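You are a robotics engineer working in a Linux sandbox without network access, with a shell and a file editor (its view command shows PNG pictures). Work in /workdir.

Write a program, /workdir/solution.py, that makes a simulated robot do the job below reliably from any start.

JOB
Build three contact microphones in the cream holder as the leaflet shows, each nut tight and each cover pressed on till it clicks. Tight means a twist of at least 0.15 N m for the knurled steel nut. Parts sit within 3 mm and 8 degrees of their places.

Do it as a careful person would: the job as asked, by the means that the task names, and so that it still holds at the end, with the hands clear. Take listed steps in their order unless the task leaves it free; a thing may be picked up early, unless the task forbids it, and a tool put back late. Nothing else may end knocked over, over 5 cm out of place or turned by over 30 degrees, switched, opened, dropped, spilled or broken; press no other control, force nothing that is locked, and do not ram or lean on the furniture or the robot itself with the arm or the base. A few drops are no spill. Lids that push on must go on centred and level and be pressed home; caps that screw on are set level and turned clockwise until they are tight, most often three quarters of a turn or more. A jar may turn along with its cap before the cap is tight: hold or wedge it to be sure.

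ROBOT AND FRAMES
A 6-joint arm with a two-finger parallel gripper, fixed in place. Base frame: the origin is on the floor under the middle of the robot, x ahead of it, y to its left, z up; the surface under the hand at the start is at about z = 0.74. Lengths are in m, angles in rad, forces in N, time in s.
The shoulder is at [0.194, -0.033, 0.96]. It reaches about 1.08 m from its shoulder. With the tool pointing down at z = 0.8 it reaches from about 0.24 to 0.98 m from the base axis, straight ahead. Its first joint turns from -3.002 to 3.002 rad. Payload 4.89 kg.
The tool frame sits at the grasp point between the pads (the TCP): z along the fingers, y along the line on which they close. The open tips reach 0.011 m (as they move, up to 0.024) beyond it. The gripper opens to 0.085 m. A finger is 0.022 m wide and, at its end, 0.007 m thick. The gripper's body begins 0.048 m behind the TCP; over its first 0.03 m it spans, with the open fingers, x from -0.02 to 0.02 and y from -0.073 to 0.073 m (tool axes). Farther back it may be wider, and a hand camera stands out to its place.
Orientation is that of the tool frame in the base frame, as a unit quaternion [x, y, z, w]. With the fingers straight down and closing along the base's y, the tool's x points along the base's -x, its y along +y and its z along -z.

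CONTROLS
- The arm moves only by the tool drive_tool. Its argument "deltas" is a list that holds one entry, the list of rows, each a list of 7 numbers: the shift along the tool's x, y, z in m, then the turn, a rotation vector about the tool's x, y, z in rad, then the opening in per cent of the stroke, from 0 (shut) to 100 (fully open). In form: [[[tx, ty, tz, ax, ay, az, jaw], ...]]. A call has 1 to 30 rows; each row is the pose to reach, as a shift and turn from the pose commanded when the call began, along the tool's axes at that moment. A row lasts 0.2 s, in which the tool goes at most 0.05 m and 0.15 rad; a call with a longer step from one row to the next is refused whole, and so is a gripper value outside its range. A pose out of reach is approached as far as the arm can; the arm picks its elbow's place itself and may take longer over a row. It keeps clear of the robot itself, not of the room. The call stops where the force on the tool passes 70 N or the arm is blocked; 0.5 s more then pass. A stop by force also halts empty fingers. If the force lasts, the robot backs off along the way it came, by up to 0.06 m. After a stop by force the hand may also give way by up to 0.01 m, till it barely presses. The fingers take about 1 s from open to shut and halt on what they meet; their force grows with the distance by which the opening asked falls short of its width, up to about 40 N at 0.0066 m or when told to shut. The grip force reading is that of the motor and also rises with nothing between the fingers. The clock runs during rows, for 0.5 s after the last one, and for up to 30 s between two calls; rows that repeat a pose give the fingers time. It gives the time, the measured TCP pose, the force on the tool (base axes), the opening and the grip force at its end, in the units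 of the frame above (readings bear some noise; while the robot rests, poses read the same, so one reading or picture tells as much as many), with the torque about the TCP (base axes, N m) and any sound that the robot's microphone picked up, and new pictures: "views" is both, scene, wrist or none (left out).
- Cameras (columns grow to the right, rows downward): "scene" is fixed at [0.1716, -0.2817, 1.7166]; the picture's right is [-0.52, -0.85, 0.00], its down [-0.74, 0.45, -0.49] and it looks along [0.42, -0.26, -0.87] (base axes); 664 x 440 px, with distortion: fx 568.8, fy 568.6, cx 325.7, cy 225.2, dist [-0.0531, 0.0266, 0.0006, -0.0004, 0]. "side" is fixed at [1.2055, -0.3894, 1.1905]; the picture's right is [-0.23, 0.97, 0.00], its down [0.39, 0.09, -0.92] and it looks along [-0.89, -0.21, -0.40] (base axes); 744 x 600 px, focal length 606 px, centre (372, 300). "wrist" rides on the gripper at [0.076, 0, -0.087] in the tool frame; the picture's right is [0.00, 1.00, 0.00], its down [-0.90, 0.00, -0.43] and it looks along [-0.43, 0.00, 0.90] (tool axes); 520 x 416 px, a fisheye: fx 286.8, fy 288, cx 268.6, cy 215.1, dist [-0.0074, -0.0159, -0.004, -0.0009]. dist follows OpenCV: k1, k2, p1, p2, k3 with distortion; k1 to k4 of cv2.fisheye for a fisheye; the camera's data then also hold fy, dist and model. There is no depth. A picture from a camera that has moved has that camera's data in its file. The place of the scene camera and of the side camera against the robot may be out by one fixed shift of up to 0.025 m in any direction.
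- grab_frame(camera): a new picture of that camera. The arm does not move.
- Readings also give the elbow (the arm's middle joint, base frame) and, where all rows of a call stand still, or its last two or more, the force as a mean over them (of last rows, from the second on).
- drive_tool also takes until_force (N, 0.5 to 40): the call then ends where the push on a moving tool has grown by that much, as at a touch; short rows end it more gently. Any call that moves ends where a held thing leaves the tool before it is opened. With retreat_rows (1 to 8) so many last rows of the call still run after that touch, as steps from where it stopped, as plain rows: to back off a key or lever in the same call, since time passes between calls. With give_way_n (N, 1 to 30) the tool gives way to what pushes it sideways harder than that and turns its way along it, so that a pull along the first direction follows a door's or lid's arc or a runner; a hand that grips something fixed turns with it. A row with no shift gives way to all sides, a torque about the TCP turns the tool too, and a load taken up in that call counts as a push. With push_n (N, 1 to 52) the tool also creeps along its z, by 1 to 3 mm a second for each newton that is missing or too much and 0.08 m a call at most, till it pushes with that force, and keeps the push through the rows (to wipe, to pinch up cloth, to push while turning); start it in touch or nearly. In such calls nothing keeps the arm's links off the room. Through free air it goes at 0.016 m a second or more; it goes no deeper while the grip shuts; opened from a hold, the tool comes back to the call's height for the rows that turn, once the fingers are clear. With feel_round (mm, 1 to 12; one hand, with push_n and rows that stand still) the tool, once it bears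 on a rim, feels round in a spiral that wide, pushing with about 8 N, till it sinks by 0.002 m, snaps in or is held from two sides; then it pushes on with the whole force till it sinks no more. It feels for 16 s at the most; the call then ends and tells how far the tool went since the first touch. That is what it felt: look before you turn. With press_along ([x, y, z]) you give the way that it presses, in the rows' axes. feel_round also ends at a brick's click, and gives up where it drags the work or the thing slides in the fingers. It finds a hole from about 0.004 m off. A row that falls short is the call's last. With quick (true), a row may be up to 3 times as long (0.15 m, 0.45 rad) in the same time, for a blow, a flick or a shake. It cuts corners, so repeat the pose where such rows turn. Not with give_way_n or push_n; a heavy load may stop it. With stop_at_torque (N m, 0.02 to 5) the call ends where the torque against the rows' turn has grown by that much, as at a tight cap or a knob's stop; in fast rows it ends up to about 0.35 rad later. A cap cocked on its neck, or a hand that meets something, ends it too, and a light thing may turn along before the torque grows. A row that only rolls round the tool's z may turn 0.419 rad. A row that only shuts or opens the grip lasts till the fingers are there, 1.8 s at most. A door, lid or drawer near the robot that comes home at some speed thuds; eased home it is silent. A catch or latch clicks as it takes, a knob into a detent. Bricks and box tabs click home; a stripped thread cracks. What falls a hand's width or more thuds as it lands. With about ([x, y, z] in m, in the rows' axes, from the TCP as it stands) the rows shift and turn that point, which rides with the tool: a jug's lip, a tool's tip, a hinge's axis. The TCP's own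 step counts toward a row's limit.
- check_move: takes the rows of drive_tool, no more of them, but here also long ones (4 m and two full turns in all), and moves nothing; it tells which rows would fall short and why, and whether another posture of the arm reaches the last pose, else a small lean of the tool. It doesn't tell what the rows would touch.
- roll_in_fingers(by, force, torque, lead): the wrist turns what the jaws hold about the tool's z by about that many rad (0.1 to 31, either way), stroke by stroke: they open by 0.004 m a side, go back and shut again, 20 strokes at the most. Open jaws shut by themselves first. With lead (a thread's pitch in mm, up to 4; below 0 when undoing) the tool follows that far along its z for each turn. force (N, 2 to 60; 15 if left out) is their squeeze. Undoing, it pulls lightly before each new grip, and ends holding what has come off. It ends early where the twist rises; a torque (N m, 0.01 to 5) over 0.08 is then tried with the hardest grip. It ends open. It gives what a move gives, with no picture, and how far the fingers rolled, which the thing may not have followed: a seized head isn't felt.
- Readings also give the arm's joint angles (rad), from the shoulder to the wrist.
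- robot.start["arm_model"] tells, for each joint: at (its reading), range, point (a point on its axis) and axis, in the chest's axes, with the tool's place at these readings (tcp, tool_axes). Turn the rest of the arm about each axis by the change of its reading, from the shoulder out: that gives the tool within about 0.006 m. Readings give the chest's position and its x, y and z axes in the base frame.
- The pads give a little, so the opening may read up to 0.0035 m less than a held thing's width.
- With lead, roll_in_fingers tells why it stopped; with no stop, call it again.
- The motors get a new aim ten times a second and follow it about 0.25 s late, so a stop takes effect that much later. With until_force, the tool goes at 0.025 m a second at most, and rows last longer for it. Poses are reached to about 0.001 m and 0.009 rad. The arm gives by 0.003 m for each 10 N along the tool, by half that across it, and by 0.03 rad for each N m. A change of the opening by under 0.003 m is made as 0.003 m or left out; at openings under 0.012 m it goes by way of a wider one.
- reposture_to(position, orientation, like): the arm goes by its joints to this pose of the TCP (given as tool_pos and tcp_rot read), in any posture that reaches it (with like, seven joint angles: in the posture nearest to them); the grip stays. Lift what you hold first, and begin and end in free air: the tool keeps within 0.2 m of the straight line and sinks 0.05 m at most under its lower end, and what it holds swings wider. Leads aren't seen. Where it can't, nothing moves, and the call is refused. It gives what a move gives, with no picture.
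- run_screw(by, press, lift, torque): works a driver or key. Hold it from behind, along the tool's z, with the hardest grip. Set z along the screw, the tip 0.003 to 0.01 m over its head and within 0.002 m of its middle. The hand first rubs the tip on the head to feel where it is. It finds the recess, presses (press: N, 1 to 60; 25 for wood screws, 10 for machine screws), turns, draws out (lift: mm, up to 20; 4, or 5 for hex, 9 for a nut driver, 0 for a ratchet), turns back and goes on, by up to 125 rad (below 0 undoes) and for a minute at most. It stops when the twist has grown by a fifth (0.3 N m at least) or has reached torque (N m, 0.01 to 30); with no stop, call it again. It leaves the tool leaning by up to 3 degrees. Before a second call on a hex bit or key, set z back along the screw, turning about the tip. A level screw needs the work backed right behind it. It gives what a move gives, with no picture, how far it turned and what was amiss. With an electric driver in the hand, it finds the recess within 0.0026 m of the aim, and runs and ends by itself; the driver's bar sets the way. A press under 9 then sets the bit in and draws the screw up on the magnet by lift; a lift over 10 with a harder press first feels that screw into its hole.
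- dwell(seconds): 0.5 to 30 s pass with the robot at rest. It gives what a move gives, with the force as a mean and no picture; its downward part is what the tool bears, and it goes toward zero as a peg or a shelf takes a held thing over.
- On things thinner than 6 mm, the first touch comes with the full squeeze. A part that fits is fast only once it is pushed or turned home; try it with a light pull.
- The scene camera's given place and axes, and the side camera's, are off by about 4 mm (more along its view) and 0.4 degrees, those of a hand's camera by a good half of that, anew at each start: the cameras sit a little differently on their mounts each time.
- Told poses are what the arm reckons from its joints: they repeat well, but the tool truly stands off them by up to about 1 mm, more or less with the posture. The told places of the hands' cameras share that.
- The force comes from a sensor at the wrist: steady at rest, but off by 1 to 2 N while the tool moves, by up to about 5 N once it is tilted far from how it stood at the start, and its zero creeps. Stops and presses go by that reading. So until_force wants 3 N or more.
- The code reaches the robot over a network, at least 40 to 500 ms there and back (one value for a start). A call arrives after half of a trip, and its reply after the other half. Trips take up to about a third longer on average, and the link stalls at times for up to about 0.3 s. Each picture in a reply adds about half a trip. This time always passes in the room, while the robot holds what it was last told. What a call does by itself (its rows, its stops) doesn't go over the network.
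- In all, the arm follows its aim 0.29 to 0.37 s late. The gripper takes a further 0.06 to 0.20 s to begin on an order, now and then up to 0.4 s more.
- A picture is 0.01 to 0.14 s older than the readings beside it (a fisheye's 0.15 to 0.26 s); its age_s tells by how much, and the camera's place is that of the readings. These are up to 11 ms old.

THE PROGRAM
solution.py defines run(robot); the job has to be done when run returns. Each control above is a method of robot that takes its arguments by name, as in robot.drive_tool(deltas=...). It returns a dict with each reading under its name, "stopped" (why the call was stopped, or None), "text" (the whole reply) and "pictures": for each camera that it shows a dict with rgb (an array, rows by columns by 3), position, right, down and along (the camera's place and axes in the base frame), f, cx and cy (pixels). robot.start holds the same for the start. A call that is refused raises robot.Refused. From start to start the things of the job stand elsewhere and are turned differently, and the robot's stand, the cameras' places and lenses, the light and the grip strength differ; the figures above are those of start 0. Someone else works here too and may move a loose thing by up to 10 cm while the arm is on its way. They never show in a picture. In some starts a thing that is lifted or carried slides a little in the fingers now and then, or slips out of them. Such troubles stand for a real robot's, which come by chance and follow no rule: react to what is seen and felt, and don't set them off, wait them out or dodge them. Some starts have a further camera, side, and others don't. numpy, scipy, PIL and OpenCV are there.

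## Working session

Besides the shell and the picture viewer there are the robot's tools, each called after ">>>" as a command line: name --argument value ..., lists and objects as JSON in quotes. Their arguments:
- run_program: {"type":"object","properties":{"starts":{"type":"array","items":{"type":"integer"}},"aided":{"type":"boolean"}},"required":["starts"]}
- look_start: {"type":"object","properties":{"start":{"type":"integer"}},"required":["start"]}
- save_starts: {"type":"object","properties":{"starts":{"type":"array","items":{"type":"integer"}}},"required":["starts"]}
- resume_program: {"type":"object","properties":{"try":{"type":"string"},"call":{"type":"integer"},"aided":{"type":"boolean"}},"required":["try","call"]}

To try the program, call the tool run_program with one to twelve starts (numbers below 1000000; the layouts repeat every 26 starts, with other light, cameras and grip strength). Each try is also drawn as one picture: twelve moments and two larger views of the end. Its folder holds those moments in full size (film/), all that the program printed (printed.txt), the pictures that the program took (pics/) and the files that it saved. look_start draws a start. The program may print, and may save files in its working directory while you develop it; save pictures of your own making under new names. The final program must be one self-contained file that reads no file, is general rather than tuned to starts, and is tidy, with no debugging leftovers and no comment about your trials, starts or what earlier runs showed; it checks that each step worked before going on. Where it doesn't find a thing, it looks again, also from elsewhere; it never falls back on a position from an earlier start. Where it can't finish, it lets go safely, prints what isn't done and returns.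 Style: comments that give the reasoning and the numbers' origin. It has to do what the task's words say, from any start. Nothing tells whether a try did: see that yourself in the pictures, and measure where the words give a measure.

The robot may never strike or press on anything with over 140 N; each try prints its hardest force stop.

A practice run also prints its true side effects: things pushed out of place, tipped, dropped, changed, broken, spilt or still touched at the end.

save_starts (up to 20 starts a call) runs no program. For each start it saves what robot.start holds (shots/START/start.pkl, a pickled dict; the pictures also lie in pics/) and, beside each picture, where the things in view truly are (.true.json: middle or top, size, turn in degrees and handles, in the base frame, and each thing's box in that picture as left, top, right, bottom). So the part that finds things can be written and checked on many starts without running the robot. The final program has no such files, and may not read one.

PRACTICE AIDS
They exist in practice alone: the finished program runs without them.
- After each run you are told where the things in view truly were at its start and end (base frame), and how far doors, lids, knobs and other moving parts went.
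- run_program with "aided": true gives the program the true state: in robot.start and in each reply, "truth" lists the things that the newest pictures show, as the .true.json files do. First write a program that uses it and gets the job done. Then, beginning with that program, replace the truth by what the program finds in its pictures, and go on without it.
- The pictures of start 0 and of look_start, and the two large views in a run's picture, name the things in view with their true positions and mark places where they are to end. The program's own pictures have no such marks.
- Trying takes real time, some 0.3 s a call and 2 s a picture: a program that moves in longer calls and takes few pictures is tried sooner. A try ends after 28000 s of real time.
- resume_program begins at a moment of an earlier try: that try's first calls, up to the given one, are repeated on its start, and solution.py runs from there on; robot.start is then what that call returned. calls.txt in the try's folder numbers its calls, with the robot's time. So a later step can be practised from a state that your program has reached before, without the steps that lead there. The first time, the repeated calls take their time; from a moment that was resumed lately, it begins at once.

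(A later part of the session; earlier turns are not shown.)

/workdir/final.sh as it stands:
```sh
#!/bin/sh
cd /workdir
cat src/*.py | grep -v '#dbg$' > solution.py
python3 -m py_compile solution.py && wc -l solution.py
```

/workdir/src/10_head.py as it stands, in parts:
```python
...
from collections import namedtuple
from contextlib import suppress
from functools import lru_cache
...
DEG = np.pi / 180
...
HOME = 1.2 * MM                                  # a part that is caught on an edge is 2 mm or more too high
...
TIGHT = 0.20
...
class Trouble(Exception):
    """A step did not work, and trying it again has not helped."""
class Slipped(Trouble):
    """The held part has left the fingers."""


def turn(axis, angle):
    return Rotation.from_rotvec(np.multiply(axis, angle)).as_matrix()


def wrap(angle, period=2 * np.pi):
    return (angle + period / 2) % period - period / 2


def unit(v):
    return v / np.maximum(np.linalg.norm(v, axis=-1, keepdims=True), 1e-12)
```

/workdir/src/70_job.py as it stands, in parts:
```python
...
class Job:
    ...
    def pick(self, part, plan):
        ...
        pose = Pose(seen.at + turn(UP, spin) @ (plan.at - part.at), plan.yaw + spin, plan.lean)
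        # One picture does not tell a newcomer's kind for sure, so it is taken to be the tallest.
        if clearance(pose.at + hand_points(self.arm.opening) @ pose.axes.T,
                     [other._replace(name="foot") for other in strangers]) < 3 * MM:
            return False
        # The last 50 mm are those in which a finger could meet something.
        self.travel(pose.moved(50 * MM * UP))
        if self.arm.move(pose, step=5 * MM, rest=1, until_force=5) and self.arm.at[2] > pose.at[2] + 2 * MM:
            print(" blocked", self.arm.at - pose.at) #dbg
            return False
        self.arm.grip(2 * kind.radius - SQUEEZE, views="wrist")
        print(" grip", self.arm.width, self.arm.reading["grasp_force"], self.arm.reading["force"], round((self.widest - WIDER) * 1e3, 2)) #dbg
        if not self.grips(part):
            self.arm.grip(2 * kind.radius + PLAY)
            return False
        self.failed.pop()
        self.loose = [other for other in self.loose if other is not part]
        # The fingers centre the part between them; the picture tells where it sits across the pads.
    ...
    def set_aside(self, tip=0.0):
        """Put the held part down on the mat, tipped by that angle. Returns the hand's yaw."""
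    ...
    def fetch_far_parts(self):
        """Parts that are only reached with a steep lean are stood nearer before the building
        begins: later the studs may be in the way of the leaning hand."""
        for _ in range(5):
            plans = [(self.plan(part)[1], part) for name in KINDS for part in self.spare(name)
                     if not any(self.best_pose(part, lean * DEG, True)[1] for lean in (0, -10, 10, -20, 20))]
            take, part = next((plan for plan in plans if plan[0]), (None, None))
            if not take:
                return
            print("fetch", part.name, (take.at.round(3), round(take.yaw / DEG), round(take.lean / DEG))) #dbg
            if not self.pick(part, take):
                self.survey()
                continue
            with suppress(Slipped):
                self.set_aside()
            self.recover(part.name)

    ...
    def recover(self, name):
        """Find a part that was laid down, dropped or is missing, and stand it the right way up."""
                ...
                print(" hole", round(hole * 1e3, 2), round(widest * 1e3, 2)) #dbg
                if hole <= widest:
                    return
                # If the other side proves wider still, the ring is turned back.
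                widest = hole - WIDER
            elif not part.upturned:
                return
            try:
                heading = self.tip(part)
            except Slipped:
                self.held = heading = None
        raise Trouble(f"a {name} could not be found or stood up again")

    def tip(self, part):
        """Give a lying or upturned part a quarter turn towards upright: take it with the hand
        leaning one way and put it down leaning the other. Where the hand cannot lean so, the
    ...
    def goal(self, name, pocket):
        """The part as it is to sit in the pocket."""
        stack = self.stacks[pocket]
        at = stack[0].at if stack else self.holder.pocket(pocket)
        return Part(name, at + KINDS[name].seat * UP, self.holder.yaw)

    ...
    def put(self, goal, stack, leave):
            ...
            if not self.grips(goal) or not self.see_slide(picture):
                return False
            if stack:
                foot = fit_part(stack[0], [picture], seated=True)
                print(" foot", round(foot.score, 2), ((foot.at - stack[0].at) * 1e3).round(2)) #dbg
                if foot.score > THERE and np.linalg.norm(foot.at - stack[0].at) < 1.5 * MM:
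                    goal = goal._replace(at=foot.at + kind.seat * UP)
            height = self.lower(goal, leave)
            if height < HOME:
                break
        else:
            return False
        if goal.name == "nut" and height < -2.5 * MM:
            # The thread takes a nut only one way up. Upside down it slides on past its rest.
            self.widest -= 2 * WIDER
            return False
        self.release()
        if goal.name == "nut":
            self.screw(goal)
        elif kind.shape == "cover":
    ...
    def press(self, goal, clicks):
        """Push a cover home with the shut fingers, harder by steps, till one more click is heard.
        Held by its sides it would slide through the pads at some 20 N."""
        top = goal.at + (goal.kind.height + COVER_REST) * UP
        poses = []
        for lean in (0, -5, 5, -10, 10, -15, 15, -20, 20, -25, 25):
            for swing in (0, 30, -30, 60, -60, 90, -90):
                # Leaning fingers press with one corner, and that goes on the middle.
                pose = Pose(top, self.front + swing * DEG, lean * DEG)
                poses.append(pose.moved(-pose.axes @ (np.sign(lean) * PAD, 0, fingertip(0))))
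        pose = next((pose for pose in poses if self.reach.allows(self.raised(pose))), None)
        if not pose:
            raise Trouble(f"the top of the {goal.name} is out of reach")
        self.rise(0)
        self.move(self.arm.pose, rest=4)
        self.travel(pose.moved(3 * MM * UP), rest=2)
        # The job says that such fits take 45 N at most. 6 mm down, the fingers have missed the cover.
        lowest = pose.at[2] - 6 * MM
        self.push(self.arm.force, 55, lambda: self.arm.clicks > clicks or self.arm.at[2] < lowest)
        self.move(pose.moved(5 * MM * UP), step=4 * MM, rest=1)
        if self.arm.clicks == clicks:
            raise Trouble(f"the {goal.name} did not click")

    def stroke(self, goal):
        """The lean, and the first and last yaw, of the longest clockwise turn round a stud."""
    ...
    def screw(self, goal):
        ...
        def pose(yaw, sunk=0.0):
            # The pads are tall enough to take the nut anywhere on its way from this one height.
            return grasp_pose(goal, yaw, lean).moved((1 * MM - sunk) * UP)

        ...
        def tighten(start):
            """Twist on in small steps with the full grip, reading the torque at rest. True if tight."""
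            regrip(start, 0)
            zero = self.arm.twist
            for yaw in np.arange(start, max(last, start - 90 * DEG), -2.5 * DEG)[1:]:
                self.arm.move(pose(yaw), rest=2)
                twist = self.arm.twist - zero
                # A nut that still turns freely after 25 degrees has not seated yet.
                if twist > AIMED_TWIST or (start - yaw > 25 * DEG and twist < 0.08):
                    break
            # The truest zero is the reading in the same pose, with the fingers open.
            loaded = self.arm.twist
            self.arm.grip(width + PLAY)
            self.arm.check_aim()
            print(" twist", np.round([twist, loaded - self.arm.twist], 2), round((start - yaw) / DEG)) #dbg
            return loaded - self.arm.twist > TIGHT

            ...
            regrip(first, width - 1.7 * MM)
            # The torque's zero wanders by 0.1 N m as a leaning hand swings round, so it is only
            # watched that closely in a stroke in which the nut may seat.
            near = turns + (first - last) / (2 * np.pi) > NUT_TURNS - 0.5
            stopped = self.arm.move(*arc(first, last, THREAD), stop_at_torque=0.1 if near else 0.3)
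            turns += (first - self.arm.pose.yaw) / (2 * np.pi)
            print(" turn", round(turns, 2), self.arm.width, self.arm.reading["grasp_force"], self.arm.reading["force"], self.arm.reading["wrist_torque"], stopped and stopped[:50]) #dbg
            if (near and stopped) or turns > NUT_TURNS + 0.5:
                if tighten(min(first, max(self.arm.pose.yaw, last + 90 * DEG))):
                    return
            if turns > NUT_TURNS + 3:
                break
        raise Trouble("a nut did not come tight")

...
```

```bash
cd /workdir; cp -r src src_v3; python3 - <<'E'
def sub(f,a,b):
    s=open(f).read(); assert s.count(a)==1,(f,a,s.count(a)); open(f,'w').write(s.replace(a,b))
f='src/10_head.py'
sub(f,"from contextlib import suppress","from contextlib import contextmanager, suppress")
sub(f,'''    """The held part has left the fingers."""

''','''    """The held part has left the fingers."""


@contextmanager
def may_slip(name):
    """Cuts the steps within short, and says so, if the part leaves the fingers."""
    try:
        yield
    except Slipped:
        print(f"The {name} has slipped out of the fingers.")

''')
f='src/70_job.py'
sub(f,"""            with suppress(Slipped):
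                self.set_aside()
            self.recover(part.name)""","""            with may_slip(part.name):
                self.set_aside()
            self.recover(part.name)""")
sub(f,"""            try:
                heading = self.tip(part)
            except Slipped:
                self.held = heading = None
""","""            heading = None
            with may_slip(name):
                heading = self.tip(part)
            self.held = None
""")
sub(f,"""            with suppress(Slipped):
                leave""","""            with may_slip(name):
                leave""")
sub(f,"""            print(" blocked", self.arm.at - pose.at) #dbg
""","""            print(f"The fingers have met something on their way to the {part.name}.")
""")
sub(f,"""            if height < HOME:
                break
""","""            if height < HOME:
                break
            print(f"The {goal.name} has caught on an edge and is lifted again.")
""")
sub(f,"""            raise Trouble(f"the {goal.name} did not click")
""","""            raise Trouble(f"the {goal.name} did not click")
        print(f"The {goal.name} has clicked home.")
""")
sub(f,'''reading the torque at rest. True if tight."""''','''and return the torque, read at rest."""''')
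sub(f,"return loaded - self.arm.twist > TIGHT","return loaded - self.arm.twist")
sub(f,"""                if tighten(min(first, max(self.arm.pose.yaw, last + 90 * DEG))):
                    return
""","""                torque = tighten(min(first, max(self.arm.pose.yaw, last + 90 * DEG)))
                if torque > TIGHT:
                    print(f"The nut is tight, with {torque:.2f} N m.")
                    return
""")
E
./final.sh; awk 'length>110' solution.py; grep -n "suppress\|print(" solution.py
```

```text
1528 solution.py
12:from contextlib import contextmanager, suppress
97:        print(f"The {name} has slipped out of the fingers.")
1174:            print(f"The fingers have met something on their way to the {part.name}.")
1339:            print(f"The {goal.name} has caught on an edge and is lifted again.")
1422:        print(f"The {goal.name} has clicked home.")
1493:                    print(f"The nut is tight, with {torque:.2f} N m.")
1502:            with suppress(Trouble):
1519:        print("All three microphones are built.")
1523:        print(f"Stopped: {trouble}. Not fitted: {', '.join(left)}.")
1528:        print(f"The hand could not be taken clear: {trouble}.")
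```

>>> run_program --starts '[26001,52004,78006,104008,130009,156011,182013,208015,234017,260019,286021,312023]'

```text
start 26001: the program ran to its end; ended at 855 s after 324 calls; force stops 0; side effects: none; picture: runs/026_start26001/film.png
truly, at the start (base frame, m): microphone foot middle [0.506, -0.568, 0.764], turned 91.0 degrees; pink piezo washer middle [0.558, -0.618, 0.744], turned 44.0 degrees; brass weight middle [0.499, -0.644, 0.745], turned 103.0 degrees; microphone foot middle [0.43, -0.551, 0.764], turned -100.0 degrees; pink piezo washer middle [0.362, -0.562, 0.744], turned -88.0 degrees; purple weight middle [0.342, -0.622, 0.745], turned 98.0 degrees; microphone foot middle [0.584, -0.798, 0.764], turned 42.0 degrees; pink piezo washer middle [0.496, -0.718, 0.744], turned -165.0 degrees; black weight middle [0.195, -0.71, 0.745], turned 116.0 degrees; knurled steel nut middle [0.308, -0.712, 0.744], turned -102.0 degrees; red microphone cover middle [0.248, -0.716, 0.759], turned 127.0 degrees; knurled steel nut middle [0.553, -0.726, 0.744], turned 97.0 degrees; yellow microphone cover middle [0.403, -0.634, 0.759], turned 96.0 degrees; knurled steel nut middle [0.181, -0.781, 0.744], turned -44.0 degrees; blue microphone cover middle [0.251, -0.573, 0.759], turned 66.0 degrees; yellow guard cage middle [0.675, -0.606, 0.779], turned -180.0 degrees
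truly, at the end (base frame, m): microphone foot middle [0.285, -0.801, 0.774], turned -2.0 degrees; pink piezo washer middle [0.357, -0.801, 0.776], turned 43.0 degrees; brass weight middle [0.429, -0.801, 0.785], turned 115.0 degrees; microphone foot middle [0.357, -0.801, 0.774], turned -122.0 degrees; pink piezo washer middle [0.429, -0.801, 0.776], turned -136.0 degrees; purple weight middle [0.357, -0.801, 0.785], turned 156.0 degrees; microphone foot middle [0.429, -0.801, 0.774], turned 58.0 degrees; pink piezo washer middle [0.285, -0.801, 0.776], turned -167.0 degrees; black weight middle [0.285, -0.801, 0.785], turned 159.0 degrees; knurled steel nut middle [0.429, -0.801, 0.794], turned -155.0 degrees; red microphone cover middle [0.429, -0.801, 0.785], turned 128.0 degrees; knurled steel nut middle [0.285, -0.801, 0.794], turned 71.0 degrees; yellow microphone cover middle [0.357, -0.801, 0.785], turned 96.0 degrees; knurled steel nut middle [0.357, -0.801, 0.794], turned 25.0 degrees; blue microphone cover middle [0.285, -0.801, 0.785], turned 110.0 degrees; yellow guard cage middle [0.675, -0.606, 0.779], turned -180.0 degrees
The foot has caught on an edge and is lifted again.
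The nut is tight, with 0.33 N m.
The nut is tight, with 0.32 N m.
The nut is tight, with 0.30 N m.
The blue cover has clicked home.
The yellow cover has clicked home.
The red cover has clicked home.
All three microphones are built.

start 52004: the program ran to its end; ended at 801 s after 345 calls; force stops 0; side effects: none; picture: runs/026_start52004/film.png
truly, at the start (base frame, m): microphone foot middle [0.525, -0.504, 0.764], turned -7.0 degrees; pink piezo washer middle [0.479, -0.624, 0.744], turned 32.0 degrees; brass weight middle [0.598, -0.629, 0.745], turned 82.0 degrees; microphone foot middle [0.555, -0.682, 0.764], turned -121.0 degrees; pink piezo washer middle [0.542, -0.584, 0.744], turned -22.0 degrees; purple weight middle [0.42, -0.564, 0.745], turned 129.0 degrees; microphone foot middle [0.423, -0.673, 0.764], turned -114.0 degrees; pink piezo washer middle [0.195, -0.718, 0.744], turned -39.0 degrees; black weight middle [0.338, -0.668, 0.745], turned 132.0 degrees; knurled steel nut middle [0.365, -0.596, 0.744], turned -50.0 degrees; red microphone cover middle [0.187, -0.646, 0.759], turned 111.0 degrees; knurled steel nut middle [0.239, -0.524, 0.744], turned -100.0 degrees; yellow microphone cover middle [0.184, -0.531, 0.759], turned 105.0 degrees; knurled steel nut middle [0.323, -0.524, 0.744], turned 94.0 degrees; blue microphone cover middle [0.248, -0.625, 0.759], turned 115.0 degrees
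truly, at the end (base frame, m): microphone foot middle [0.357, -0.751, 0.774], turned 178.0 degrees; pink piezo washer middle [0.286, -0.751, 0.776], turned 0.0 degrees; brass weight middle [0.429, -0.751, 0.785], turned 110.0 degrees; microphone foot middle [0.285, -0.751, 0.774], turned -122.0 degrees; pink piezo washer middle [0.357, -0.751, 0.776], turned -25.0 degrees; purple weight middle [0.357, -0.751, 0.785], turned 171.0 degrees; microphone foot middle [0.429, -0.751, 0.774], turned -122.0 degrees; pink piezo washer middle [0.43, -0.751, 0.776], turned 79.0 degrees; black weight middle [0.286, -0.751, 0.785], turned 115.0 degrees; knurled steel nut middle [0.285, -0.751, 0.794], turned -85.0 degrees; red microphone cover middle [0.429, -0.751, 0.785], turned -130.0 degrees; knurled steel nut middle [0.429, -0.751, 0.794], turned 8.0 degrees; yellow microphone cover middle [0.357, -0.751, 0.785], turned -175.0 degrees; knurled steel nut middle [0.357, -0.751, 0.794], turned 25.0 degrees; blue microphone cover middle [0.285, -0.751, 0.785], turned 131.0 degrees; yellow guard cage middle [0.675, -0.556, 0.779], turned 180.0 degrees
The purple weight has slipped out of the fingers.
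The nut is tight, with 0.29 N m.
The nut is tight, with 0.29 N m.
The nut is tight, with 0.28 N m.
The blue cover has clicked home.
The yellow cover has clicked home.
The red cover has clicked home.
All three microphones are built.

start 78006: the program ran to its end; ended at 1049 s after 397 calls; force stops 0; side effects: none; picture: runs/026_start78006/film.png
truly, at the start (base frame, m): microphone foot middle [0.624, -0.571, 0.764], turned 93.0 degrees; pink piezo washer middle [0.592, -0.69, 0.744], turned -87.0 degrees; brass weight middle [0.258, -0.645, 0.745], turned -67.0 degrees; microphone foot middle [0.645, -0.476, 0.764], turned -26.0 degrees; pink piezo washer middle [0.219, -0.5, 0.744], turned -129.0 degrees; purple weight middle [0.221, -0.699, 0.745], turned -148.0 degrees; microphone foot middle [0.532, -0.468, 0.764], turned -123.0 degrees; pink piezo washer middle [0.416, -0.609, 0.744], turned 164.0 degrees; black weight middle [0.292, -0.585, 0.745], turned 98.0 degrees; knurled steel nut middle [0.197, -0.607, 0.744], turned 45.0 degrees; red microphone cover middle [0.439, -0.553, 0.759], turned 155.0 degrees; knurled steel nut middle [0.351, -0.49, 0.744], turned 118.0 degrees; yellow microphone cover middle [0.359, -0.566, 0.759], turned -120.0 degrees; knurled steel nut middle [0.577, -0.735, 0.744], turned -75.0 degrees; blue microphone cover middle [0.437, -0.459, 0.759], turned -45.0 degrees; yellow guard cage middle [0.725, -0.506, 0.779], turned -180.0 degrees
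truly, at the end (base frame, m): microphone foot middle [0.336, -0.701, 0.774], turned 58.0 degrees; pink piezo washer middle [0.336, -0.701, 0.776], turned -105.0 degrees; brass weight middle [0.479, -0.701, 0.785], turned 35.0 degrees; microphone foot middle [0.48, -0.701, 0.774], turned -122.0 degrees; pink piezo washer middle [0.479, -0.701, 0.776], turned -27.0 degrees; purple weight middle [0.408, -0.701, 0.785], turned -144.0 degrees; microphone foot middle [0.408, -0.701, 0.774], turned -62.0 degrees; pink piezo washer middle [0.408, -0.701, 0.776], turned 165.0 degrees; black weight middle [0.336, -0.701, 0.785], turned 111.0 degrees; knurled steel nut middle [0.408, -0.701, 0.794], turned 169.0 degrees; red microphone cover middle [0.48, -0.701, 0.785], turned 169.0 degrees; knurled steel nut middle [0.336, -0.701, 0.794], turned 53.0 degrees; yellow microphone cover middle [0.408, -0.701, 0.785], turned -120.0 degrees; knurled steel nut middle [0.48, -0.701, 0.794], turned -68.0 degrees; blue microphone cover middle [0.336, -0.701, 0.785], turned -75.0 degrees; yellow guard cage middle [0.725, -0.506, 0.779], turned -180.0 degrees
The foot has slipped out of the fingers.
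The nut is tight, with 0.25 N m.
The nut has slipped out of the fingers.
The nut has slipped out of the fingers.
The nut is tight, with 0.30 N m.
The nut is tight, with 0.29 N m.
The blue cover has clicked home.
The yellow cover has clicked home.
The red cover has clicked home.
All three microphones are built.

start 104008: the program ran to its end; ended at 866 s after 315 calls; force stops 0; side effects: none; picture: runs/026_start104008/film.png
truly, at the start (base frame, m): microphone foot middle [0.446, -0.598, 0.764], turned -89.0 degrees; pink piezo washer middle [0.643, -0.419, 0.744], turned 39.0 degrees; brass weight middle [0.235, -0.429, 0.745], turned -51.0 degrees; microphone foot middle [0.545, -0.458, 0.764], turned -125.0 degrees; pink piezo washer middle [0.3, -0.652, 0.744], turned -168.0 degrees; purple weight middle [0.473, -0.465, 0.745], turned -124.0 degrees; microphone foot middle [0.697, -0.57, 0.764], turned -72.0 degrees; pink piezo washer middle [0.655, -0.672, 0.744], turned 102.0 degrees; black weight middle [0.575, -0.533, 0.745], turned -107.0 degrees; knurled steel nut middle [0.651, -0.482, 0.744], turned -67.0 degrees; red microphone cover middle [0.29, -0.483, 0.759], turned 16.0 degrees; knurled steel nut middle [0.248, -0.65, 0.744], turned -139.0 degrees; yellow microphone cover middle [0.497, -0.522, 0.759], turned -166.0 degrees; knurled steel nut middle [0.587, -0.586, 0.744], turned 67.0 degrees; blue microphone cover middle [0.503, -0.606, 0.759], turned -29.0 degrees; wooden tray middle [0.065, -0.586, 0.754], turned 180.0 degrees
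truly, at the end (base frame, m): microphone foot middle [0.457, -0.701, 0.774], turned -122.0 degrees; pink piezo washer middle [0.529, -0.701, 0.776], turned 57.0 degrees; brass weight middle [0.529, -0.701, 0.785], turned -34.0 degrees; microphone foot middle [0.529, -0.701, 0.774], turned -122.0 degrees; pink piezo washer middle [0.458, -0.701, 0.776], turned -78.0 degrees; purple weight middle [0.458, -0.701, 0.785], turned -168.0 degrees; microphone foot middle [0.386, -0.701, 0.774], turned -62.0 degrees; pink piezo washer middle [0.386, -0.701, 0.776], turned 57.0 degrees; black weight middle [0.386, -0.701, 0.785], turned -159.0 degrees; knurled steel nut middle [0.457, -0.701, 0.794], turned -26.0 degrees; red microphone cover middle [0.529, -0.701, 0.785], turned 121.0 degrees; knurled steel nut middle [0.529, -0.701, 0.794], turned -54.0 degrees; yellow microphone cover middle [0.457, -0.701, 0.785], turned -150.0 degrees; knurled steel nut middle [0.386, -0.701, 0.794], turned 43.0 degrees; blue microphone cover middle [0.386, -0.701, 0.785], turned -60.0 degrees; yellow guard cage middle [0.775, -0.506, 0.779], turned -180.0 degrees
The nut is tight, with 0.29 N m.
The nut is tight, with 0.25 N m.
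The nut is tight, with 0.30 N m.
The blue cover has clicked home.
The yellow cover has clicked home.
The red cover has clicked home.
All three microphones are built.

start 130009: the program ran to its end; ended at 841 s after 341 calls; force stops 0; side effects: none; picture: runs/026_start130009/film.png
truly, at the start (base frame, m): microphone foot middle [0.473, -0.47, 0.764], turned -173.0 degrees; pink piezo washer middle [0.444, -0.416, 0.744], turned -174.0 degrees; brass weight middle [0.307, -0.584, 0.745], turned 146.0 degrees; microphone foot middle [0.647, -0.608, 0.764], turned -47.0 degrees; pink piezo washer middle [0.69, -0.511, 0.744], turned -99.0 degrees; purple weight middle [0.394, -0.61, 0.745], turned -25.0 degrees; microphone foot middle [0.735, -0.56, 0.764], turned 2.0 degrees; pink piezo washer middle [0.498, -0.612, 0.744], turned 2.0 degrees; black weight middle [0.581, -0.592, 0.745], turned -172.0 degrees; knurled steel nut middle [0.375, -0.775, 0.744], turned -24.0 degrees; red microphone cover middle [0.541, -0.533, 0.759], turned -12.0 degrees; knurled steel nut middle [0.558, -0.446, 0.744], turned 155.0 degrees; yellow microphone cover middle [0.389, -0.526, 0.759], turned -62.0 degrees; knurled steel nut middle [0.689, -0.449, 0.744], turned -40.0 degrees; blue microphone cover middle [0.328, -0.493, 0.759], turned 65.0 degrees; wooden tray middle [0.115, -0.586, 0.754], turned 180.0 degrees
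truly, at the end (base frame, m): microphone foot middle [0.579, -0.701, 0.774], turned 118.0 degrees; pink piezo washer middle [0.58, -0.701, 0.776], turned -161.0 degrees; brass weight middle [0.579, -0.701, 0.785], turned -113.0 degrees; microphone foot middle [0.508, -0.701, 0.774], turned -2.0 degrees; pink piezo washer middle [0.435, -0.701, 0.776], turned -131.0 degrees; purple weight middle [0.507, -0.701, 0.785], turned -27.0 degrees; microphone foot middle [0.436, -0.701, 0.774], turned -62.0 degrees; pink piezo washer middle [0.508, -0.701, 0.776], turned 0.0 degrees; black weight middle [0.435, -0.701, 0.785], turned 166.0 degrees; knurled steel nut middle [0.579, -0.701, 0.794], turned -4.0 degrees; red microphone cover middle [0.579, -0.701, 0.785], turned 3.0 degrees; knurled steel nut middle [0.436, -0.701, 0.794], turned -82.0 degrees; yellow microphone cover middle [0.508, -0.701, 0.785], turned -63.0 degrees; knurled steel nut middle [0.508, -0.701, 0.794], turned 105.0 degrees; blue microphone cover middle [0.436, -0.701, 0.785], turned 111.0 degrees; yellow guard cage middle [0.825, -0.506, 0.779], turned 180.0 degrees
The nut is tight, with 0.28 N m.
The nut is tight, with 0.30 N m.
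The nut is tight, with 0.32 N m.
The blue cover has clicked home.
The yellow cover has clicked home.
The red cover has clicked home.
All three microphones are built.

start 156011: the program ran to its end; ended at 862 s after 341 calls; force stops 0; side effects: none; picture: runs/026_start156011/film.png
truly, at the start (base frame, m): microphone foot middle [0.689, -0.486, 0.764], turned -94.0 degrees; pink piezo washer middle [0.501, -0.438, 0.744], turned -90.0 degrees; brass weight middle [0.604, -0.465, 0.745], turned 34.0 degrees; microphone foot middle [0.688, -0.603, 0.764], turned 110.0 degrees; pink piezo washer middle [0.61, -0.522, 0.744], turned -111.0 degrees; purple weight middle [0.553, -0.503, 0.745], turned 79.0 degrees; microphone foot middle [0.626, -0.614, 0.764], turned 91.0 degrees; pink piezo washer middle [0.674, -0.693, 0.744], turned 10.0 degrees; black weight middle [0.373, -0.626, 0.745], turned 137.0 degrees; knurled steel nut middle [0.474, -0.563, 0.744], turned -137.0 degrees; red microphone cover middle [0.334, -0.46, 0.759], turned 104.0 degrees; knurled steel nut middle [0.319, -0.541, 0.744], turned -166.0 degrees; yellow microphone cover middle [0.407, -0.535, 0.759], turned 31.0 degrees; knurled steel nut middle [0.561, -0.599, 0.744], turned 51.0 degrees; blue microphone cover middle [0.321, -0.713, 0.759], turned -131.0 degrees
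truly, at the end (base frame, m): microphone foot middle [0.508, -0.701, 0.774], turned 178.0 degrees; pink piezo washer middle [0.508, -0.701, 0.776], turned 88.0 degrees; brass weight middle [0.58, -0.701, 0.785], turned 88.0 degrees; microphone foot middle [0.435, -0.701, 0.774], turned 58.0 degrees; pink piezo washer middle [0.436, -0.701, 0.776], turned -128.0 degrees; purple weight middle [0.508, -0.701, 0.785], turned 77.0 degrees; microphone foot middle [0.58, -0.701, 0.774], turned 118.0 degrees; pink piezo washer middle [0.579, -0.701, 0.776], turned -38.0 degrees; black weight middle [0.436, -0.701, 0.785], turned 104.0 degrees; knurled steel nut middle [0.435, -0.701, 0.794], turned -156.0 degrees; red microphone cover middle [0.58, -0.701, 0.785], turned 165.0 degrees; knurled steel nut middle [0.58, -0.701, 0.794], turned -81.0 degrees; yellow microphone cover middle [0.508, -0.701, 0.785], turned 32.0 degrees; knurled steel nut middle [0.507, -0.701, 0.794], turned 43.0 degrees; blue microphone cover middle [0.435, -0.701, 0.785], turned -41.0 degrees; yellow guard cage middle [0.825, -0.506, 0.779], turned -180.0 degrees
The nut is tight, with 0.31 N m.
The nut is tight, with 0.36 N m.
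The nut is tight, with 0.28 N m.
The blue cover has clicked home.
The yellow cover has clicked home.
The red cover has clicked home.
All three microphones are built.

start 182013: the program ran to its end; ended at 789 s after 335 calls; force stops 0; side effects: none; picture: runs/026_start182013/film.png
truly, at the start (base frame, m): microphone foot middle [0.53, -0.656, 0.764], turned 25.0 degrees; pink piezo washer middle [0.59, -0.634, 0.744], turned 102.0 degrees; brass weight middle [0.316, -0.587, 0.745], turned -126.0 degrees; microphone foot middle [0.436, -0.687, 0.764], turned 52.0 degrees; pink piezo washer middle [0.416, -0.547, 0.744], turned -56.0 degrees; purple weight middle [0.366, -0.591, 0.745], turned 83.0 degrees; microphone foot middle [0.615, -0.785, 0.764], turned -170.0 degrees; pink piezo washer middle [0.614, -0.696, 0.744], turned -149.0 degrees; black weight middle [0.371, -0.658, 0.745], turned 34.0 degrees; knurled steel nut middle [0.311, -0.648, 0.744], turned -65.0 degrees; red microphone cover middle [0.231, -0.688, 0.759], turned -117.0 degrees; knurled steel nut middle [0.243, -0.566, 0.744], turned 60.0 degrees; yellow microphone cover middle [0.316, -0.716, 0.759], turned 84.0 degrees; knurled steel nut middle [0.514, -0.579, 0.744], turned 74.0 degrees; blue microphone cover middle [0.218, -0.771, 0.759], turned 58.0 degrees; yellow guard cage middle [0.725, -0.606, 0.779], turned -180.0 degrees
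truly, at the end (base frame, m): microphone foot middle [0.408, -0.801, 0.774], turned -2.0 degrees; pink piezo washer middle [0.408, -0.801, 0.776], turned 100.0 degrees; brass weight middle [0.479, -0.801, 0.785], turned 138.0 degrees; microphone foot middle [0.335, -0.801, 0.774], turned 58.0 degrees; pink piezo washer middle [0.479, -0.801, 0.776], turned -178.0 degrees; purple weight middle [0.408, -0.801, 0.785], turned 140.0 degrees; microphone foot middle [0.479, -0.801, 0.774], turned 118.0 degrees; pink piezo washer middle [0.335, -0.801, 0.776], turned -166.0 degrees; black weight middle [0.336, -0.801, 0.785], turned 17.0 degrees; knurled steel nut middle [0.335, -0.801, 0.794], turned -55.0 degrees; red microphone cover middle [0.479, -0.801, 0.785], turned -41.0 degrees; knurled steel nut middle [0.479, -0.801, 0.794], turned 128.0 degrees; yellow microphone cover middle [0.408, -0.801, 0.785], turned 69.0 degrees; knurled steel nut middle [0.408, -0.801, 0.794], turned 15.0 degrees; blue microphone cover middle [0.335, -0.801, 0.785], turned 118.0 degrees; yellow guard cage middle [0.725, -0.606, 0.779], turned -180.0 degrees
The foot has caught on an edge and is lifted again.
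The nut is tight, with 0.28 N m.
The nut is tight, with 0.36 N m.
The nut is tight, with 0.31 N m.
The blue cover has clicked home.
The yellow cover has clicked home.
The red cover has clicked home.
All three microphones are built.

start 208015: the program ran to its end; ended at 894 s after 372 calls; force stops 0; side effects: none; picture: runs/026_start208015/film.png
truly, at the start (base frame, m): microphone foot middle [0.357, -0.606, 0.764], turned 150.0 degrees; pink piezo washer middle [0.591, -0.529, 0.744], turned 52.0 degrees; brass weight middle [0.212, -0.523, 0.745], turned -91.0 degrees; microphone foot middle [0.53, -0.538, 0.764], turned -153.0 degrees; pink piezo washer middle [0.273, -0.596, 0.744], turned 54.0 degrees; purple weight middle [0.236, -0.718, 0.745], turned -1.0 degrees; microphone foot middle [0.438, -0.571, 0.764], turned 70.0 degrees; pink piezo washer middle [0.542, -0.603, 0.744], turned 154.0 degrees; black weight middle [0.214, -0.677, 0.745], turned 26.0 degrees; knurled steel nut middle [0.364, -0.514, 0.744], turned -39.0 degrees; red microphone cover middle [0.437, -0.645, 0.759], turned 86.0 degrees; knurled steel nut middle [0.206, -0.466, 0.744], turned -112.0 degrees; yellow microphone cover middle [0.265, -0.467, 0.759], turned -101.0 degrees; knurled steel nut middle [0.29, -0.647, 0.744], turned -108.0 degrees; blue microphone cover middle [0.308, -0.542, 0.759], turned 82.0 degrees
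truly, at the end (base frame, m): microphone foot middle [0.407, -0.751, 0.774], turned 178.0 degrees; pink piezo washer middle [0.48, -0.752, 0.776], turned 6.0 degrees; brass weight middle [0.48, -0.751, 0.785], turned -1.0 degrees; microphone foot middle [0.479, -0.751, 0.774], turned -121.0 degrees; pink piezo washer middle [0.408, -0.752, 0.776], turned 52.0 degrees; purple weight middle [0.407, -0.751, 0.785], turned -3.0 degrees; microphone foot middle [0.335, -0.751, 0.774], turned 58.0 degrees; pink piezo washer middle [0.336, -0.751, 0.776], turned 137.0 degrees; black weight middle [0.336, -0.751, 0.785], turned 98.0 degrees; knurled steel nut middle [0.407, -0.751, 0.794], turned 11.0 degrees; red microphone cover middle [0.479, -0.751, 0.785], turned 130.0 degrees; knurled steel nut middle [0.479, -0.751, 0.794], turned -26.0 degrees; yellow microphone cover middle [0.407, -0.751, 0.785], turned -101.0 degrees; knurled steel nut middle [0.335, -0.751, 0.794], turned -130.0 degrees; blue microphone cover middle [0.335, -0.751, 0.785], turned 97.0 degrees; microphone leaflet middle [0.412, -0.897, 0.873], turned 180.0 degrees
The nut is tight, with 0.29 N m.
The nut is tight, with 0.30 N m.
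The nut is tight, with 0.33 N m.
The blue cover has clicked home.
The yellow cover has clicked home.
The red cover has caught on an edge and is lifted again.
The red cover has caught on an edge and is lifted again.
The red cover has caught on an edge and is lifted again.
The red cover has clicked home.
All three microphones are built.

start 234017: the program ran to its end; ended at 1047 s after 430 calls; force stops 0; side effects: none; picture: runs/026_start234017/film.png
truly, at the start (base frame, m): microphone foot middle [0.628, -0.677, 0.764], turned 123.0 degrees; pink piezo washer middle [0.472, -0.655, 0.744], turned -110.0 degrees; brass weight middle [0.643, -0.521, 0.745], turned -16.0 degrees; microphone foot middle [0.382, -0.565, 0.764], turned -160.0 degrees; pink piezo washer middle [0.459, -0.515, 0.744], turned -55.0 degrees; purple weight middle [0.697, -0.642, 0.745], turned 23.0 degrees; microphone foot middle [0.711, -0.771, 0.764], turned 148.0 degrees; pink piezo washer middle [0.681, -0.716, 0.744], turned 101.0 degrees; black weight middle [0.733, -0.517, 0.745], turned 153.0 degrees; knurled steel nut middle [0.519, -0.603, 0.744], turned 122.0 degrees; red microphone cover middle [0.345, -0.492, 0.759], turned 31.0 degrees; knurled steel nut middle [0.684, -0.597, 0.744], turned 174.0 degrees; yellow microphone cover middle [0.357, -0.639, 0.759], turned -157.0 degrees; knurled steel nut middle [0.57, -0.57, 0.744], turned -168.0 degrees; blue microphone cover middle [0.337, -0.714, 0.759], turned -157.0 degrees
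truly, at the end (base frame, m): microphone foot middle [0.579, -0.751, 0.774], turned 118.0 degrees; pink piezo washer middle [0.436, -0.751, 0.776], turned -128.0 degrees; brass weight middle [0.58, -0.751, 0.785], turned -149.0 degrees; microphone foot middle [0.508, -0.751, 0.774], turned -122.0 degrees; pink piezo washer middle [0.508, -0.751, 0.776], turned 142.0 degrees; purple weight middle [0.507, -0.751, 0.785], turned 5.0 degrees; microphone foot middle [0.436, -0.751, 0.774], turned 178.0 degrees; pink piezo washer middle [0.58, -0.751, 0.776], turned 83.0 degrees; black weight middle [0.435, -0.751, 0.785], turned 91.0 degrees; knurled steel nut middle [0.436, -0.751, 0.794], turned 116.0 degrees; red microphone cover middle [0.579, -0.751, 0.785], turned -119.0 degrees; knurled steel nut middle [0.579, -0.751, 0.794], turned -166.0 degrees; yellow microphone cover middle [0.508, -0.751, 0.785], turned -157.0 degrees; knurled steel nut middle [0.508, -0.751, 0.794], turned -149.0 degrees; blue microphone cover middle [0.436, -0.751, 0.785], turned -112.0 degrees; yellow guard cage middle [0.825, -0.556, 0.779], turned -180.0 degrees
The piezo washer has slipped out of the fingers.
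The nut is tight, with 0.31 N m.
The nut has slipped out of the fingers.
The nut has slipped out of the fingers.
The nut is tight, with 0.36 N m.
The nut is tight, with 0.28 N m.
The blue cover has clicked home.
The yellow cover has clicked home.
The red cover has clicked home.
All three microphones are built.

start 260019: the program ran to its end; ended at 850 s after 358 calls; force stops 0; side effects: none; picture: runs/026_start260019/film.png
truly, at the start (base frame, m): microphone foot middle [0.557, -0.598, 0.764], turned -113.0 degrees; pink piezo washer middle [0.495, -0.534, 0.744], turned -8.0 degrees; brass weight middle [0.266, -0.539, 0.745], turned 58.0 degrees; microphone foot middle [0.527, -0.745, 0.764], turned -36.0 degrees; pink piezo washer middle [0.32, -0.49, 0.744], turned 115.0 degrees; purple weight middle [0.214, -0.644, 0.745], turned 5.0 degrees; microphone foot middle [0.417, -0.507, 0.764], turned -177.0 degrees; pink piezo washer middle [0.464, -0.65, 0.744], turned 177.0 degrees; black weight middle [0.184, -0.756, 0.745], turned -49.0 degrees; knurled steel nut middle [0.189, -0.552, 0.744], turned 17.0 degrees; red microphone cover middle [0.427, -0.584, 0.759], turned 97.0 degrees; knurled steel nut middle [0.583, -0.679, 0.744], turned -28.0 degrees; yellow microphone cover middle [0.348, -0.626, 0.759], turned -132.0 degrees; knurled steel nut middle [0.403, -0.659, 0.744], turned -110.0 degrees; blue microphone cover middle [0.175, -0.702, 0.759], turned 63.0 degrees; wooden tray middle [-0.035, -0.636, 0.754], turned 180.0 degrees
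truly, at the end (base frame, m): microphone foot middle [0.286, -0.751, 0.774], turned 178.0 degrees; pink piezo washer middle [0.286, -0.751, 0.776], turned -71.0 degrees; brass weight middle [0.43, -0.751, 0.785], turned 56.0 degrees; microphone foot middle [0.357, -0.751, 0.774], turned 58.0 degrees; pink piezo washer middle [0.43, -0.751, 0.776], turned -28.0 degrees; purple weight middle [0.357, -0.751, 0.785], turned 2.0 degrees; microphone foot middle [0.429, -0.751, 0.774], turned -122.0 degrees; pink piezo washer middle [0.358, -0.751, 0.776], turned 174.0 degrees; black weight middle [0.286, -0.751, 0.785], turned -67.0 degrees; knurled steel nut middle [0.357, -0.751, 0.794], turned 64.0 degrees; red microphone cover middle [0.429, -0.751, 0.785], turned 97.0 degrees; knurled steel nut middle [0.286, -0.751, 0.794], turned -40.0 degrees; yellow microphone cover middle [0.357, -0.751, 0.785], turned -146.0 degrees; knurled steel nut middle [0.429, -0.751, 0.794], turned -105.0 degrees; blue microphone cover middle [0.286, -0.751, 0.785], turned 122.0 degrees; yellow guard cage middle [0.675, -0.556, 0.779], turned -180.0 degrees
The foot has caught on an edge and is lifted again.
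The foot has slipped out of the fingers.
The nut is tight, with 0.38 N m.
The nut has slipped out of the fingers.
The nut is tight, with 0.31 N m.
The nut is tight, with 0.33 N m.
The blue cover has caught on an edge and is lifted again.
The blue cover has clicked home.
The yellow cover has clicked home.
The red cover has clicked home.
All three microphones are built.

start 286021: the program ran to its end; ended at 1020 s after 389 calls; force stops 0; side effects: none; picture: runs/026_start286021/film.png
truly, at the start (base frame, m): microphone foot middle [0.43, -0.663, 0.764], turned 91.0 degrees; pink piezo washer middle [0.342, -0.565, 0.744], turned -71.0 degrees; brass weight middle [0.371, -0.691, 0.745], turned -86.0 degrees; microphone foot middle [0.63, -0.585, 0.764], turned 20.0 degrees; pink piezo washer middle [0.699, -0.597, 0.744], turned -167.0 degrees; purple weight middle [0.294, -0.696, 0.745], turned 147.0 degrees; microphone foot middle [0.658, -0.713, 0.764], turned 111.0 degrees; pink piezo washer middle [0.261, -0.782, 0.744], turned 84.0 degrees; black weight middle [0.603, -0.716, 0.745], turned -101.0 degrees; knurled steel nut middle [0.656, -0.53, 0.744], turned -74.0 degrees; red microphone cover middle [0.251, -0.55, 0.759], turned 66.0 degrees; knurled steel nut middle [0.411, -0.573, 0.744], turned -177.0 degrees; yellow microphone cover middle [0.489, -0.62, 0.759], turned 140.0 degrees; knurled steel nut middle [0.546, -0.557, 0.744], turned -114.0 degrees; blue microphone cover middle [0.286, -0.635, 0.759], turned 162.0 degrees; wooden tray middle [0.065, -0.686, 0.754], turned 180.0 degrees
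truly, at the end (base frame, m): microphone foot middle [0.386, -0.801, 0.774], turned 118.0 degrees; pink piezo washer middle [0.385, -0.801, 0.776], turned -14.0 degrees; brass weight middle [0.53, -0.801, 0.785], turned -74.0 degrees; microphone foot middle [0.529, -0.801, 0.774], turned -62.0 degrees; pink piezo washer middle [0.458, -0.801, 0.776], turned 101.0 degrees; purple weight middle [0.458, -0.801, 0.785], turned 175.0 degrees; microphone foot middle [0.458, -0.801, 0.774], turned 118.0 degrees; pink piezo washer middle [0.53, -0.801, 0.776], turned -174.0 degrees; black weight middle [0.385, -0.801, 0.785], turned -103.0 degrees; knurled steel nut middle [0.529, -0.801, 0.794], turned 101.0 degrees; red microphone cover middle [0.529, -0.801, 0.785], turned 156.0 degrees; knurled steel nut middle [0.386, -0.801, 0.794], turned 125.0 degrees; yellow microphone cover middle [0.458, -0.801, 0.785], turned 141.0 degrees; knurled steel nut middle [0.458, -0.801, 0.794], turned 100.0 degrees; blue microphone cover middle [0.386, -0.801, 0.785], turned -108.0 degrees; microphone leaflet middle [0.48, -0.967, 0.873], turned -173.0 degrees
The foot has caught on an edge and is lifted again.
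The nut is tight, with 0.35 N m.
The nut is tight, with 0.36 N m.
The nut is tight, with 0.28 N m.
The blue cover has clicked home.
The yellow cover has clicked home.
The red cover has clicked home.
All three microphones are built.

start 312023: the program ran to its end; ended at 960 s after 348 calls; force stops 0; side effects: none; picture: runs/026_start312023/film.png
truly, at the start (base frame, m): microphone foot middle [0.47, -0.649, 0.764], turned 97.0 degrees; pink piezo washer middle [0.548, -0.536, 0.744], turned 43.0 degrees; brass weight middle [0.447, -0.484, 0.745], turned 85.0 degrees; microphone foot middle [0.294, -0.534, 0.764], turned -93.0 degrees; pink piezo washer middle [0.512, -0.594, 0.744], turned -109.0 degrees; purple weight middle [0.1, -0.509, 0.745], turned 95.0 degrees; microphone foot middle [0.431, -0.585, 0.764], turned 124.0 degrees; pink piezo washer middle [0.371, -0.53, 0.744], turned -51.0 degrees; black weight middle [0.158, -0.687, 0.745], turned 29.0 degrees; knurled steel nut middle [0.282, -0.661, 0.744], turned 110.0 degrees; red microphone cover middle [0.181, -0.599, 0.759], turned 108.0 degrees; knurled steel nut middle [0.364, -0.618, 0.744], turned -80.0 degrees; yellow microphone cover middle [0.113, -0.565, 0.759], turned -86.0 degrees; knurled steel nut middle [0.338, -0.67, 0.744], turned -170.0 degrees; blue microphone cover middle [0.266, -0.608, 0.759], turned -103.0 degrees
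truly, at the end (base frame, m): microphone foot middle [0.235, -0.751, 0.774], turned 58.0 degrees; pink piezo washer middle [0.38, -0.751, 0.776], turned -19.0 degrees; brass weight middle [0.38, -0.751, 0.785], turned 99.0 degrees; microphone foot middle [0.307, -0.751, 0.774], turned -62.0 degrees; pink piezo washer middle [0.235, -0.751, 0.776], turned -127.0 degrees; purple weight middle [0.307, -0.751, 0.785], turned 92.0 degrees; microphone foot middle [0.38, -0.751, 0.774], turned 118.0 degrees; pink piezo washer middle [0.307, -0.751, 0.776], turned -98.0 degrees; black weight middle [0.235, -0.751, 0.785], turned 26.0 degrees; knurled steel nut middle [0.307, -0.751, 0.794], turned 103.0 degrees; red microphone cover middle [0.38, -0.751, 0.785], turned 125.0 degrees; knurled steel nut middle [0.235, -0.751, 0.794], turned -45.0 degrees; yellow microphone cover middle [0.307, -0.751, 0.785], turned 5.0 degrees; knurled steel nut middle [0.38, -0.751, 0.794], turned -162.0 degrees; blue microphone cover middle [0.235, -0.751, 0.785], turned -104.0 degrees; microphone leaflet middle [0.323, -0.92, 0.873], turned -172.0 degrees
The nut is tight, with 0.32 N m.
The nut is tight, with 0.31 N m.
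The nut is tight, with 0.30 N m.
The blue cover has clicked home.
The yellow cover has caught on an edge and is lifted again.
The yellow cover has clicked home.
The red cover has clicked home.
All three microphones are built.
```

```bash
cd /workdir && wc -l solution.py && grep -n "dbg\|open(\|truth\|pickle\|imwrite" solution.py | head; python3 -c "import ast;ast.parse(open('solution.py').read());print('parses')"; ls -la --time-style=full-iso solution.py; ls -d runs/026_*; for d in runs/026_*; do echo "== $d"; cat $d/printed.txt | head -40; done
```

```text
1528 solution.py
parses
-rw-r--r-- 1 agent agent 78111 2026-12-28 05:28:17.529207550 +0000 solution.py
runs/026_start104008
runs/026_start130009
runs/026_start156011
runs/026_start182013
runs/026_start208015
runs/026_start234017
runs/026_start26001
runs/026_start260019
runs/026_start286021
runs/026_start312023
runs/026_start52004
runs/026_start78006
== runs/026_start104008
The nut is tight, with 0.29 N m.
The nut is tight, with 0.25 N m.
The nut is tight, with 0.30 N m.
The blue cover has clicked home.
The yellow cover has clicked home.
The red cover has clicked home.
All three microphones are built.
== runs/026_start130009
The nut is tight, with 0.28 N m.
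The nut is tight, with 0.30 N m.
The nut is tight, with 0.32 N m.
The blue cover has clicked home.
The yellow cover has clicked home.
The red cover has clicked home.
All three microphones are built.
== runs/026_start156011
The nut is tight, with 0.31 N m.
The nut is tight, with 0.36 N m.
The nut is tight, with 0.28 N m.
The blue cover has clicked home.
The yellow cover has clicked home.
The red cover has clicked home.
All three microphones are built.
== runs/026_start182013
The foot has caught on an edge and is lifted again.
The nut is tight, with 0.28 N m.
The nut is tight, with 0.36 N m.
The nut is tight, with 0.31 N m.
The blue cover has clicked home.
The yellow cover has clicked home.
The red cover has clicked home.
All three microphones are built.
== runs/026_start208015
The nut is tight, with 0.29 N m.
The nut is tight, with 0.30 N m.
The nut is tight, with 0.33 N m.
The blue cover has clicked home.
The yellow cover has clicked home.
The red cover has caught on an edge and is lifted again.
The red cover has caught on an edge and is lifted again.
The red cover has caught on an edge and is lifted again.
The red cover has clicked home.
All three microphones are built.
== runs/026_start234017
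The piezo washer has slipped out of the fingers.
The nut is tight, with 0.31 N m.
The nut has slipped out of the fingers.
The nut has slipped out of the fingers.
The nut is tight, with 0.36 N m.
The nut is tight, with 0.28 N m.
The blue cover has clicked home.
The yellow cover has clicked home.
The red cover has clicked home.
All three microphones are built.
== runs/026_start26001
The foot has caught on an edge and is lifted again.
The nut is tight, with 0.33 N m.
The nut is tight, with 0.32 N m.
The nut is tight, with 0.30 N m.
The blue cover has clicked home.
The yellow cover has clicked home.
The red cover has clicked home.
All three microphones are built.
== runs/026_start260019
The foot has caught on an edge and is lifted again.
The foot has slipped out of the fingers.
The nut is tight, with 0.38 N m.
The nut has slipped out of the fingers.
The nut is tight, with 0.31 N m.
The nut is tight, with 0.33 N m.
The blue cover has caught on an edge and is lifted again.
The blue cover has clicked home.
The yellow cover has clicked home.
The red cover has clicked home.
All three microphones are built.
== runs/026_start286021
The foot has caught on an edge and is lifted again.
The nut is tight, with 0.35 N m.
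The nut is tight, with 0.36 N m.
The nut is tight, with 0.28 N m.
The blue cover has clicked home.
The yellow cover has clicked home.
The red cover has clicked home.
All three microphones are built.
== runs/026_start312023
The nut is tight, with 0.32 N m.
The nut is tight, with 0.31 N m.
The nut is tight, with 0.30 N m.
The blue cover has clicked home.
The yellow cover has caught on an edge and is lifted again.
The yellow cover has clicked home.
The red cover has clicked home.
All three microphones are built.
== runs/026_start52004
The purple weight has slipped out of the fingers.
The nut is tight, with 0.29 N m.
The nut is tight, with 0.29 N m.
The nut is tight, with 0.28 N m.
The blue cover has clicked home.
The yellow cover has clicked home.
The red cover has clicked home.
All three microphones are built.
== runs/026_start78006
The foot has slipped out of the fingers.
The nut is tight, with 0.25 N m.
The nut has slipped out of the fingers.
The nut has slipped out of the fingers.
The nut is tight, with 0.30 N m.
The nut is tight, with 0.29 N m.
The blue cover has clicked home.
The yellow cover has clicked home.
The red cover has clicked home.
All three microphones are built.
```

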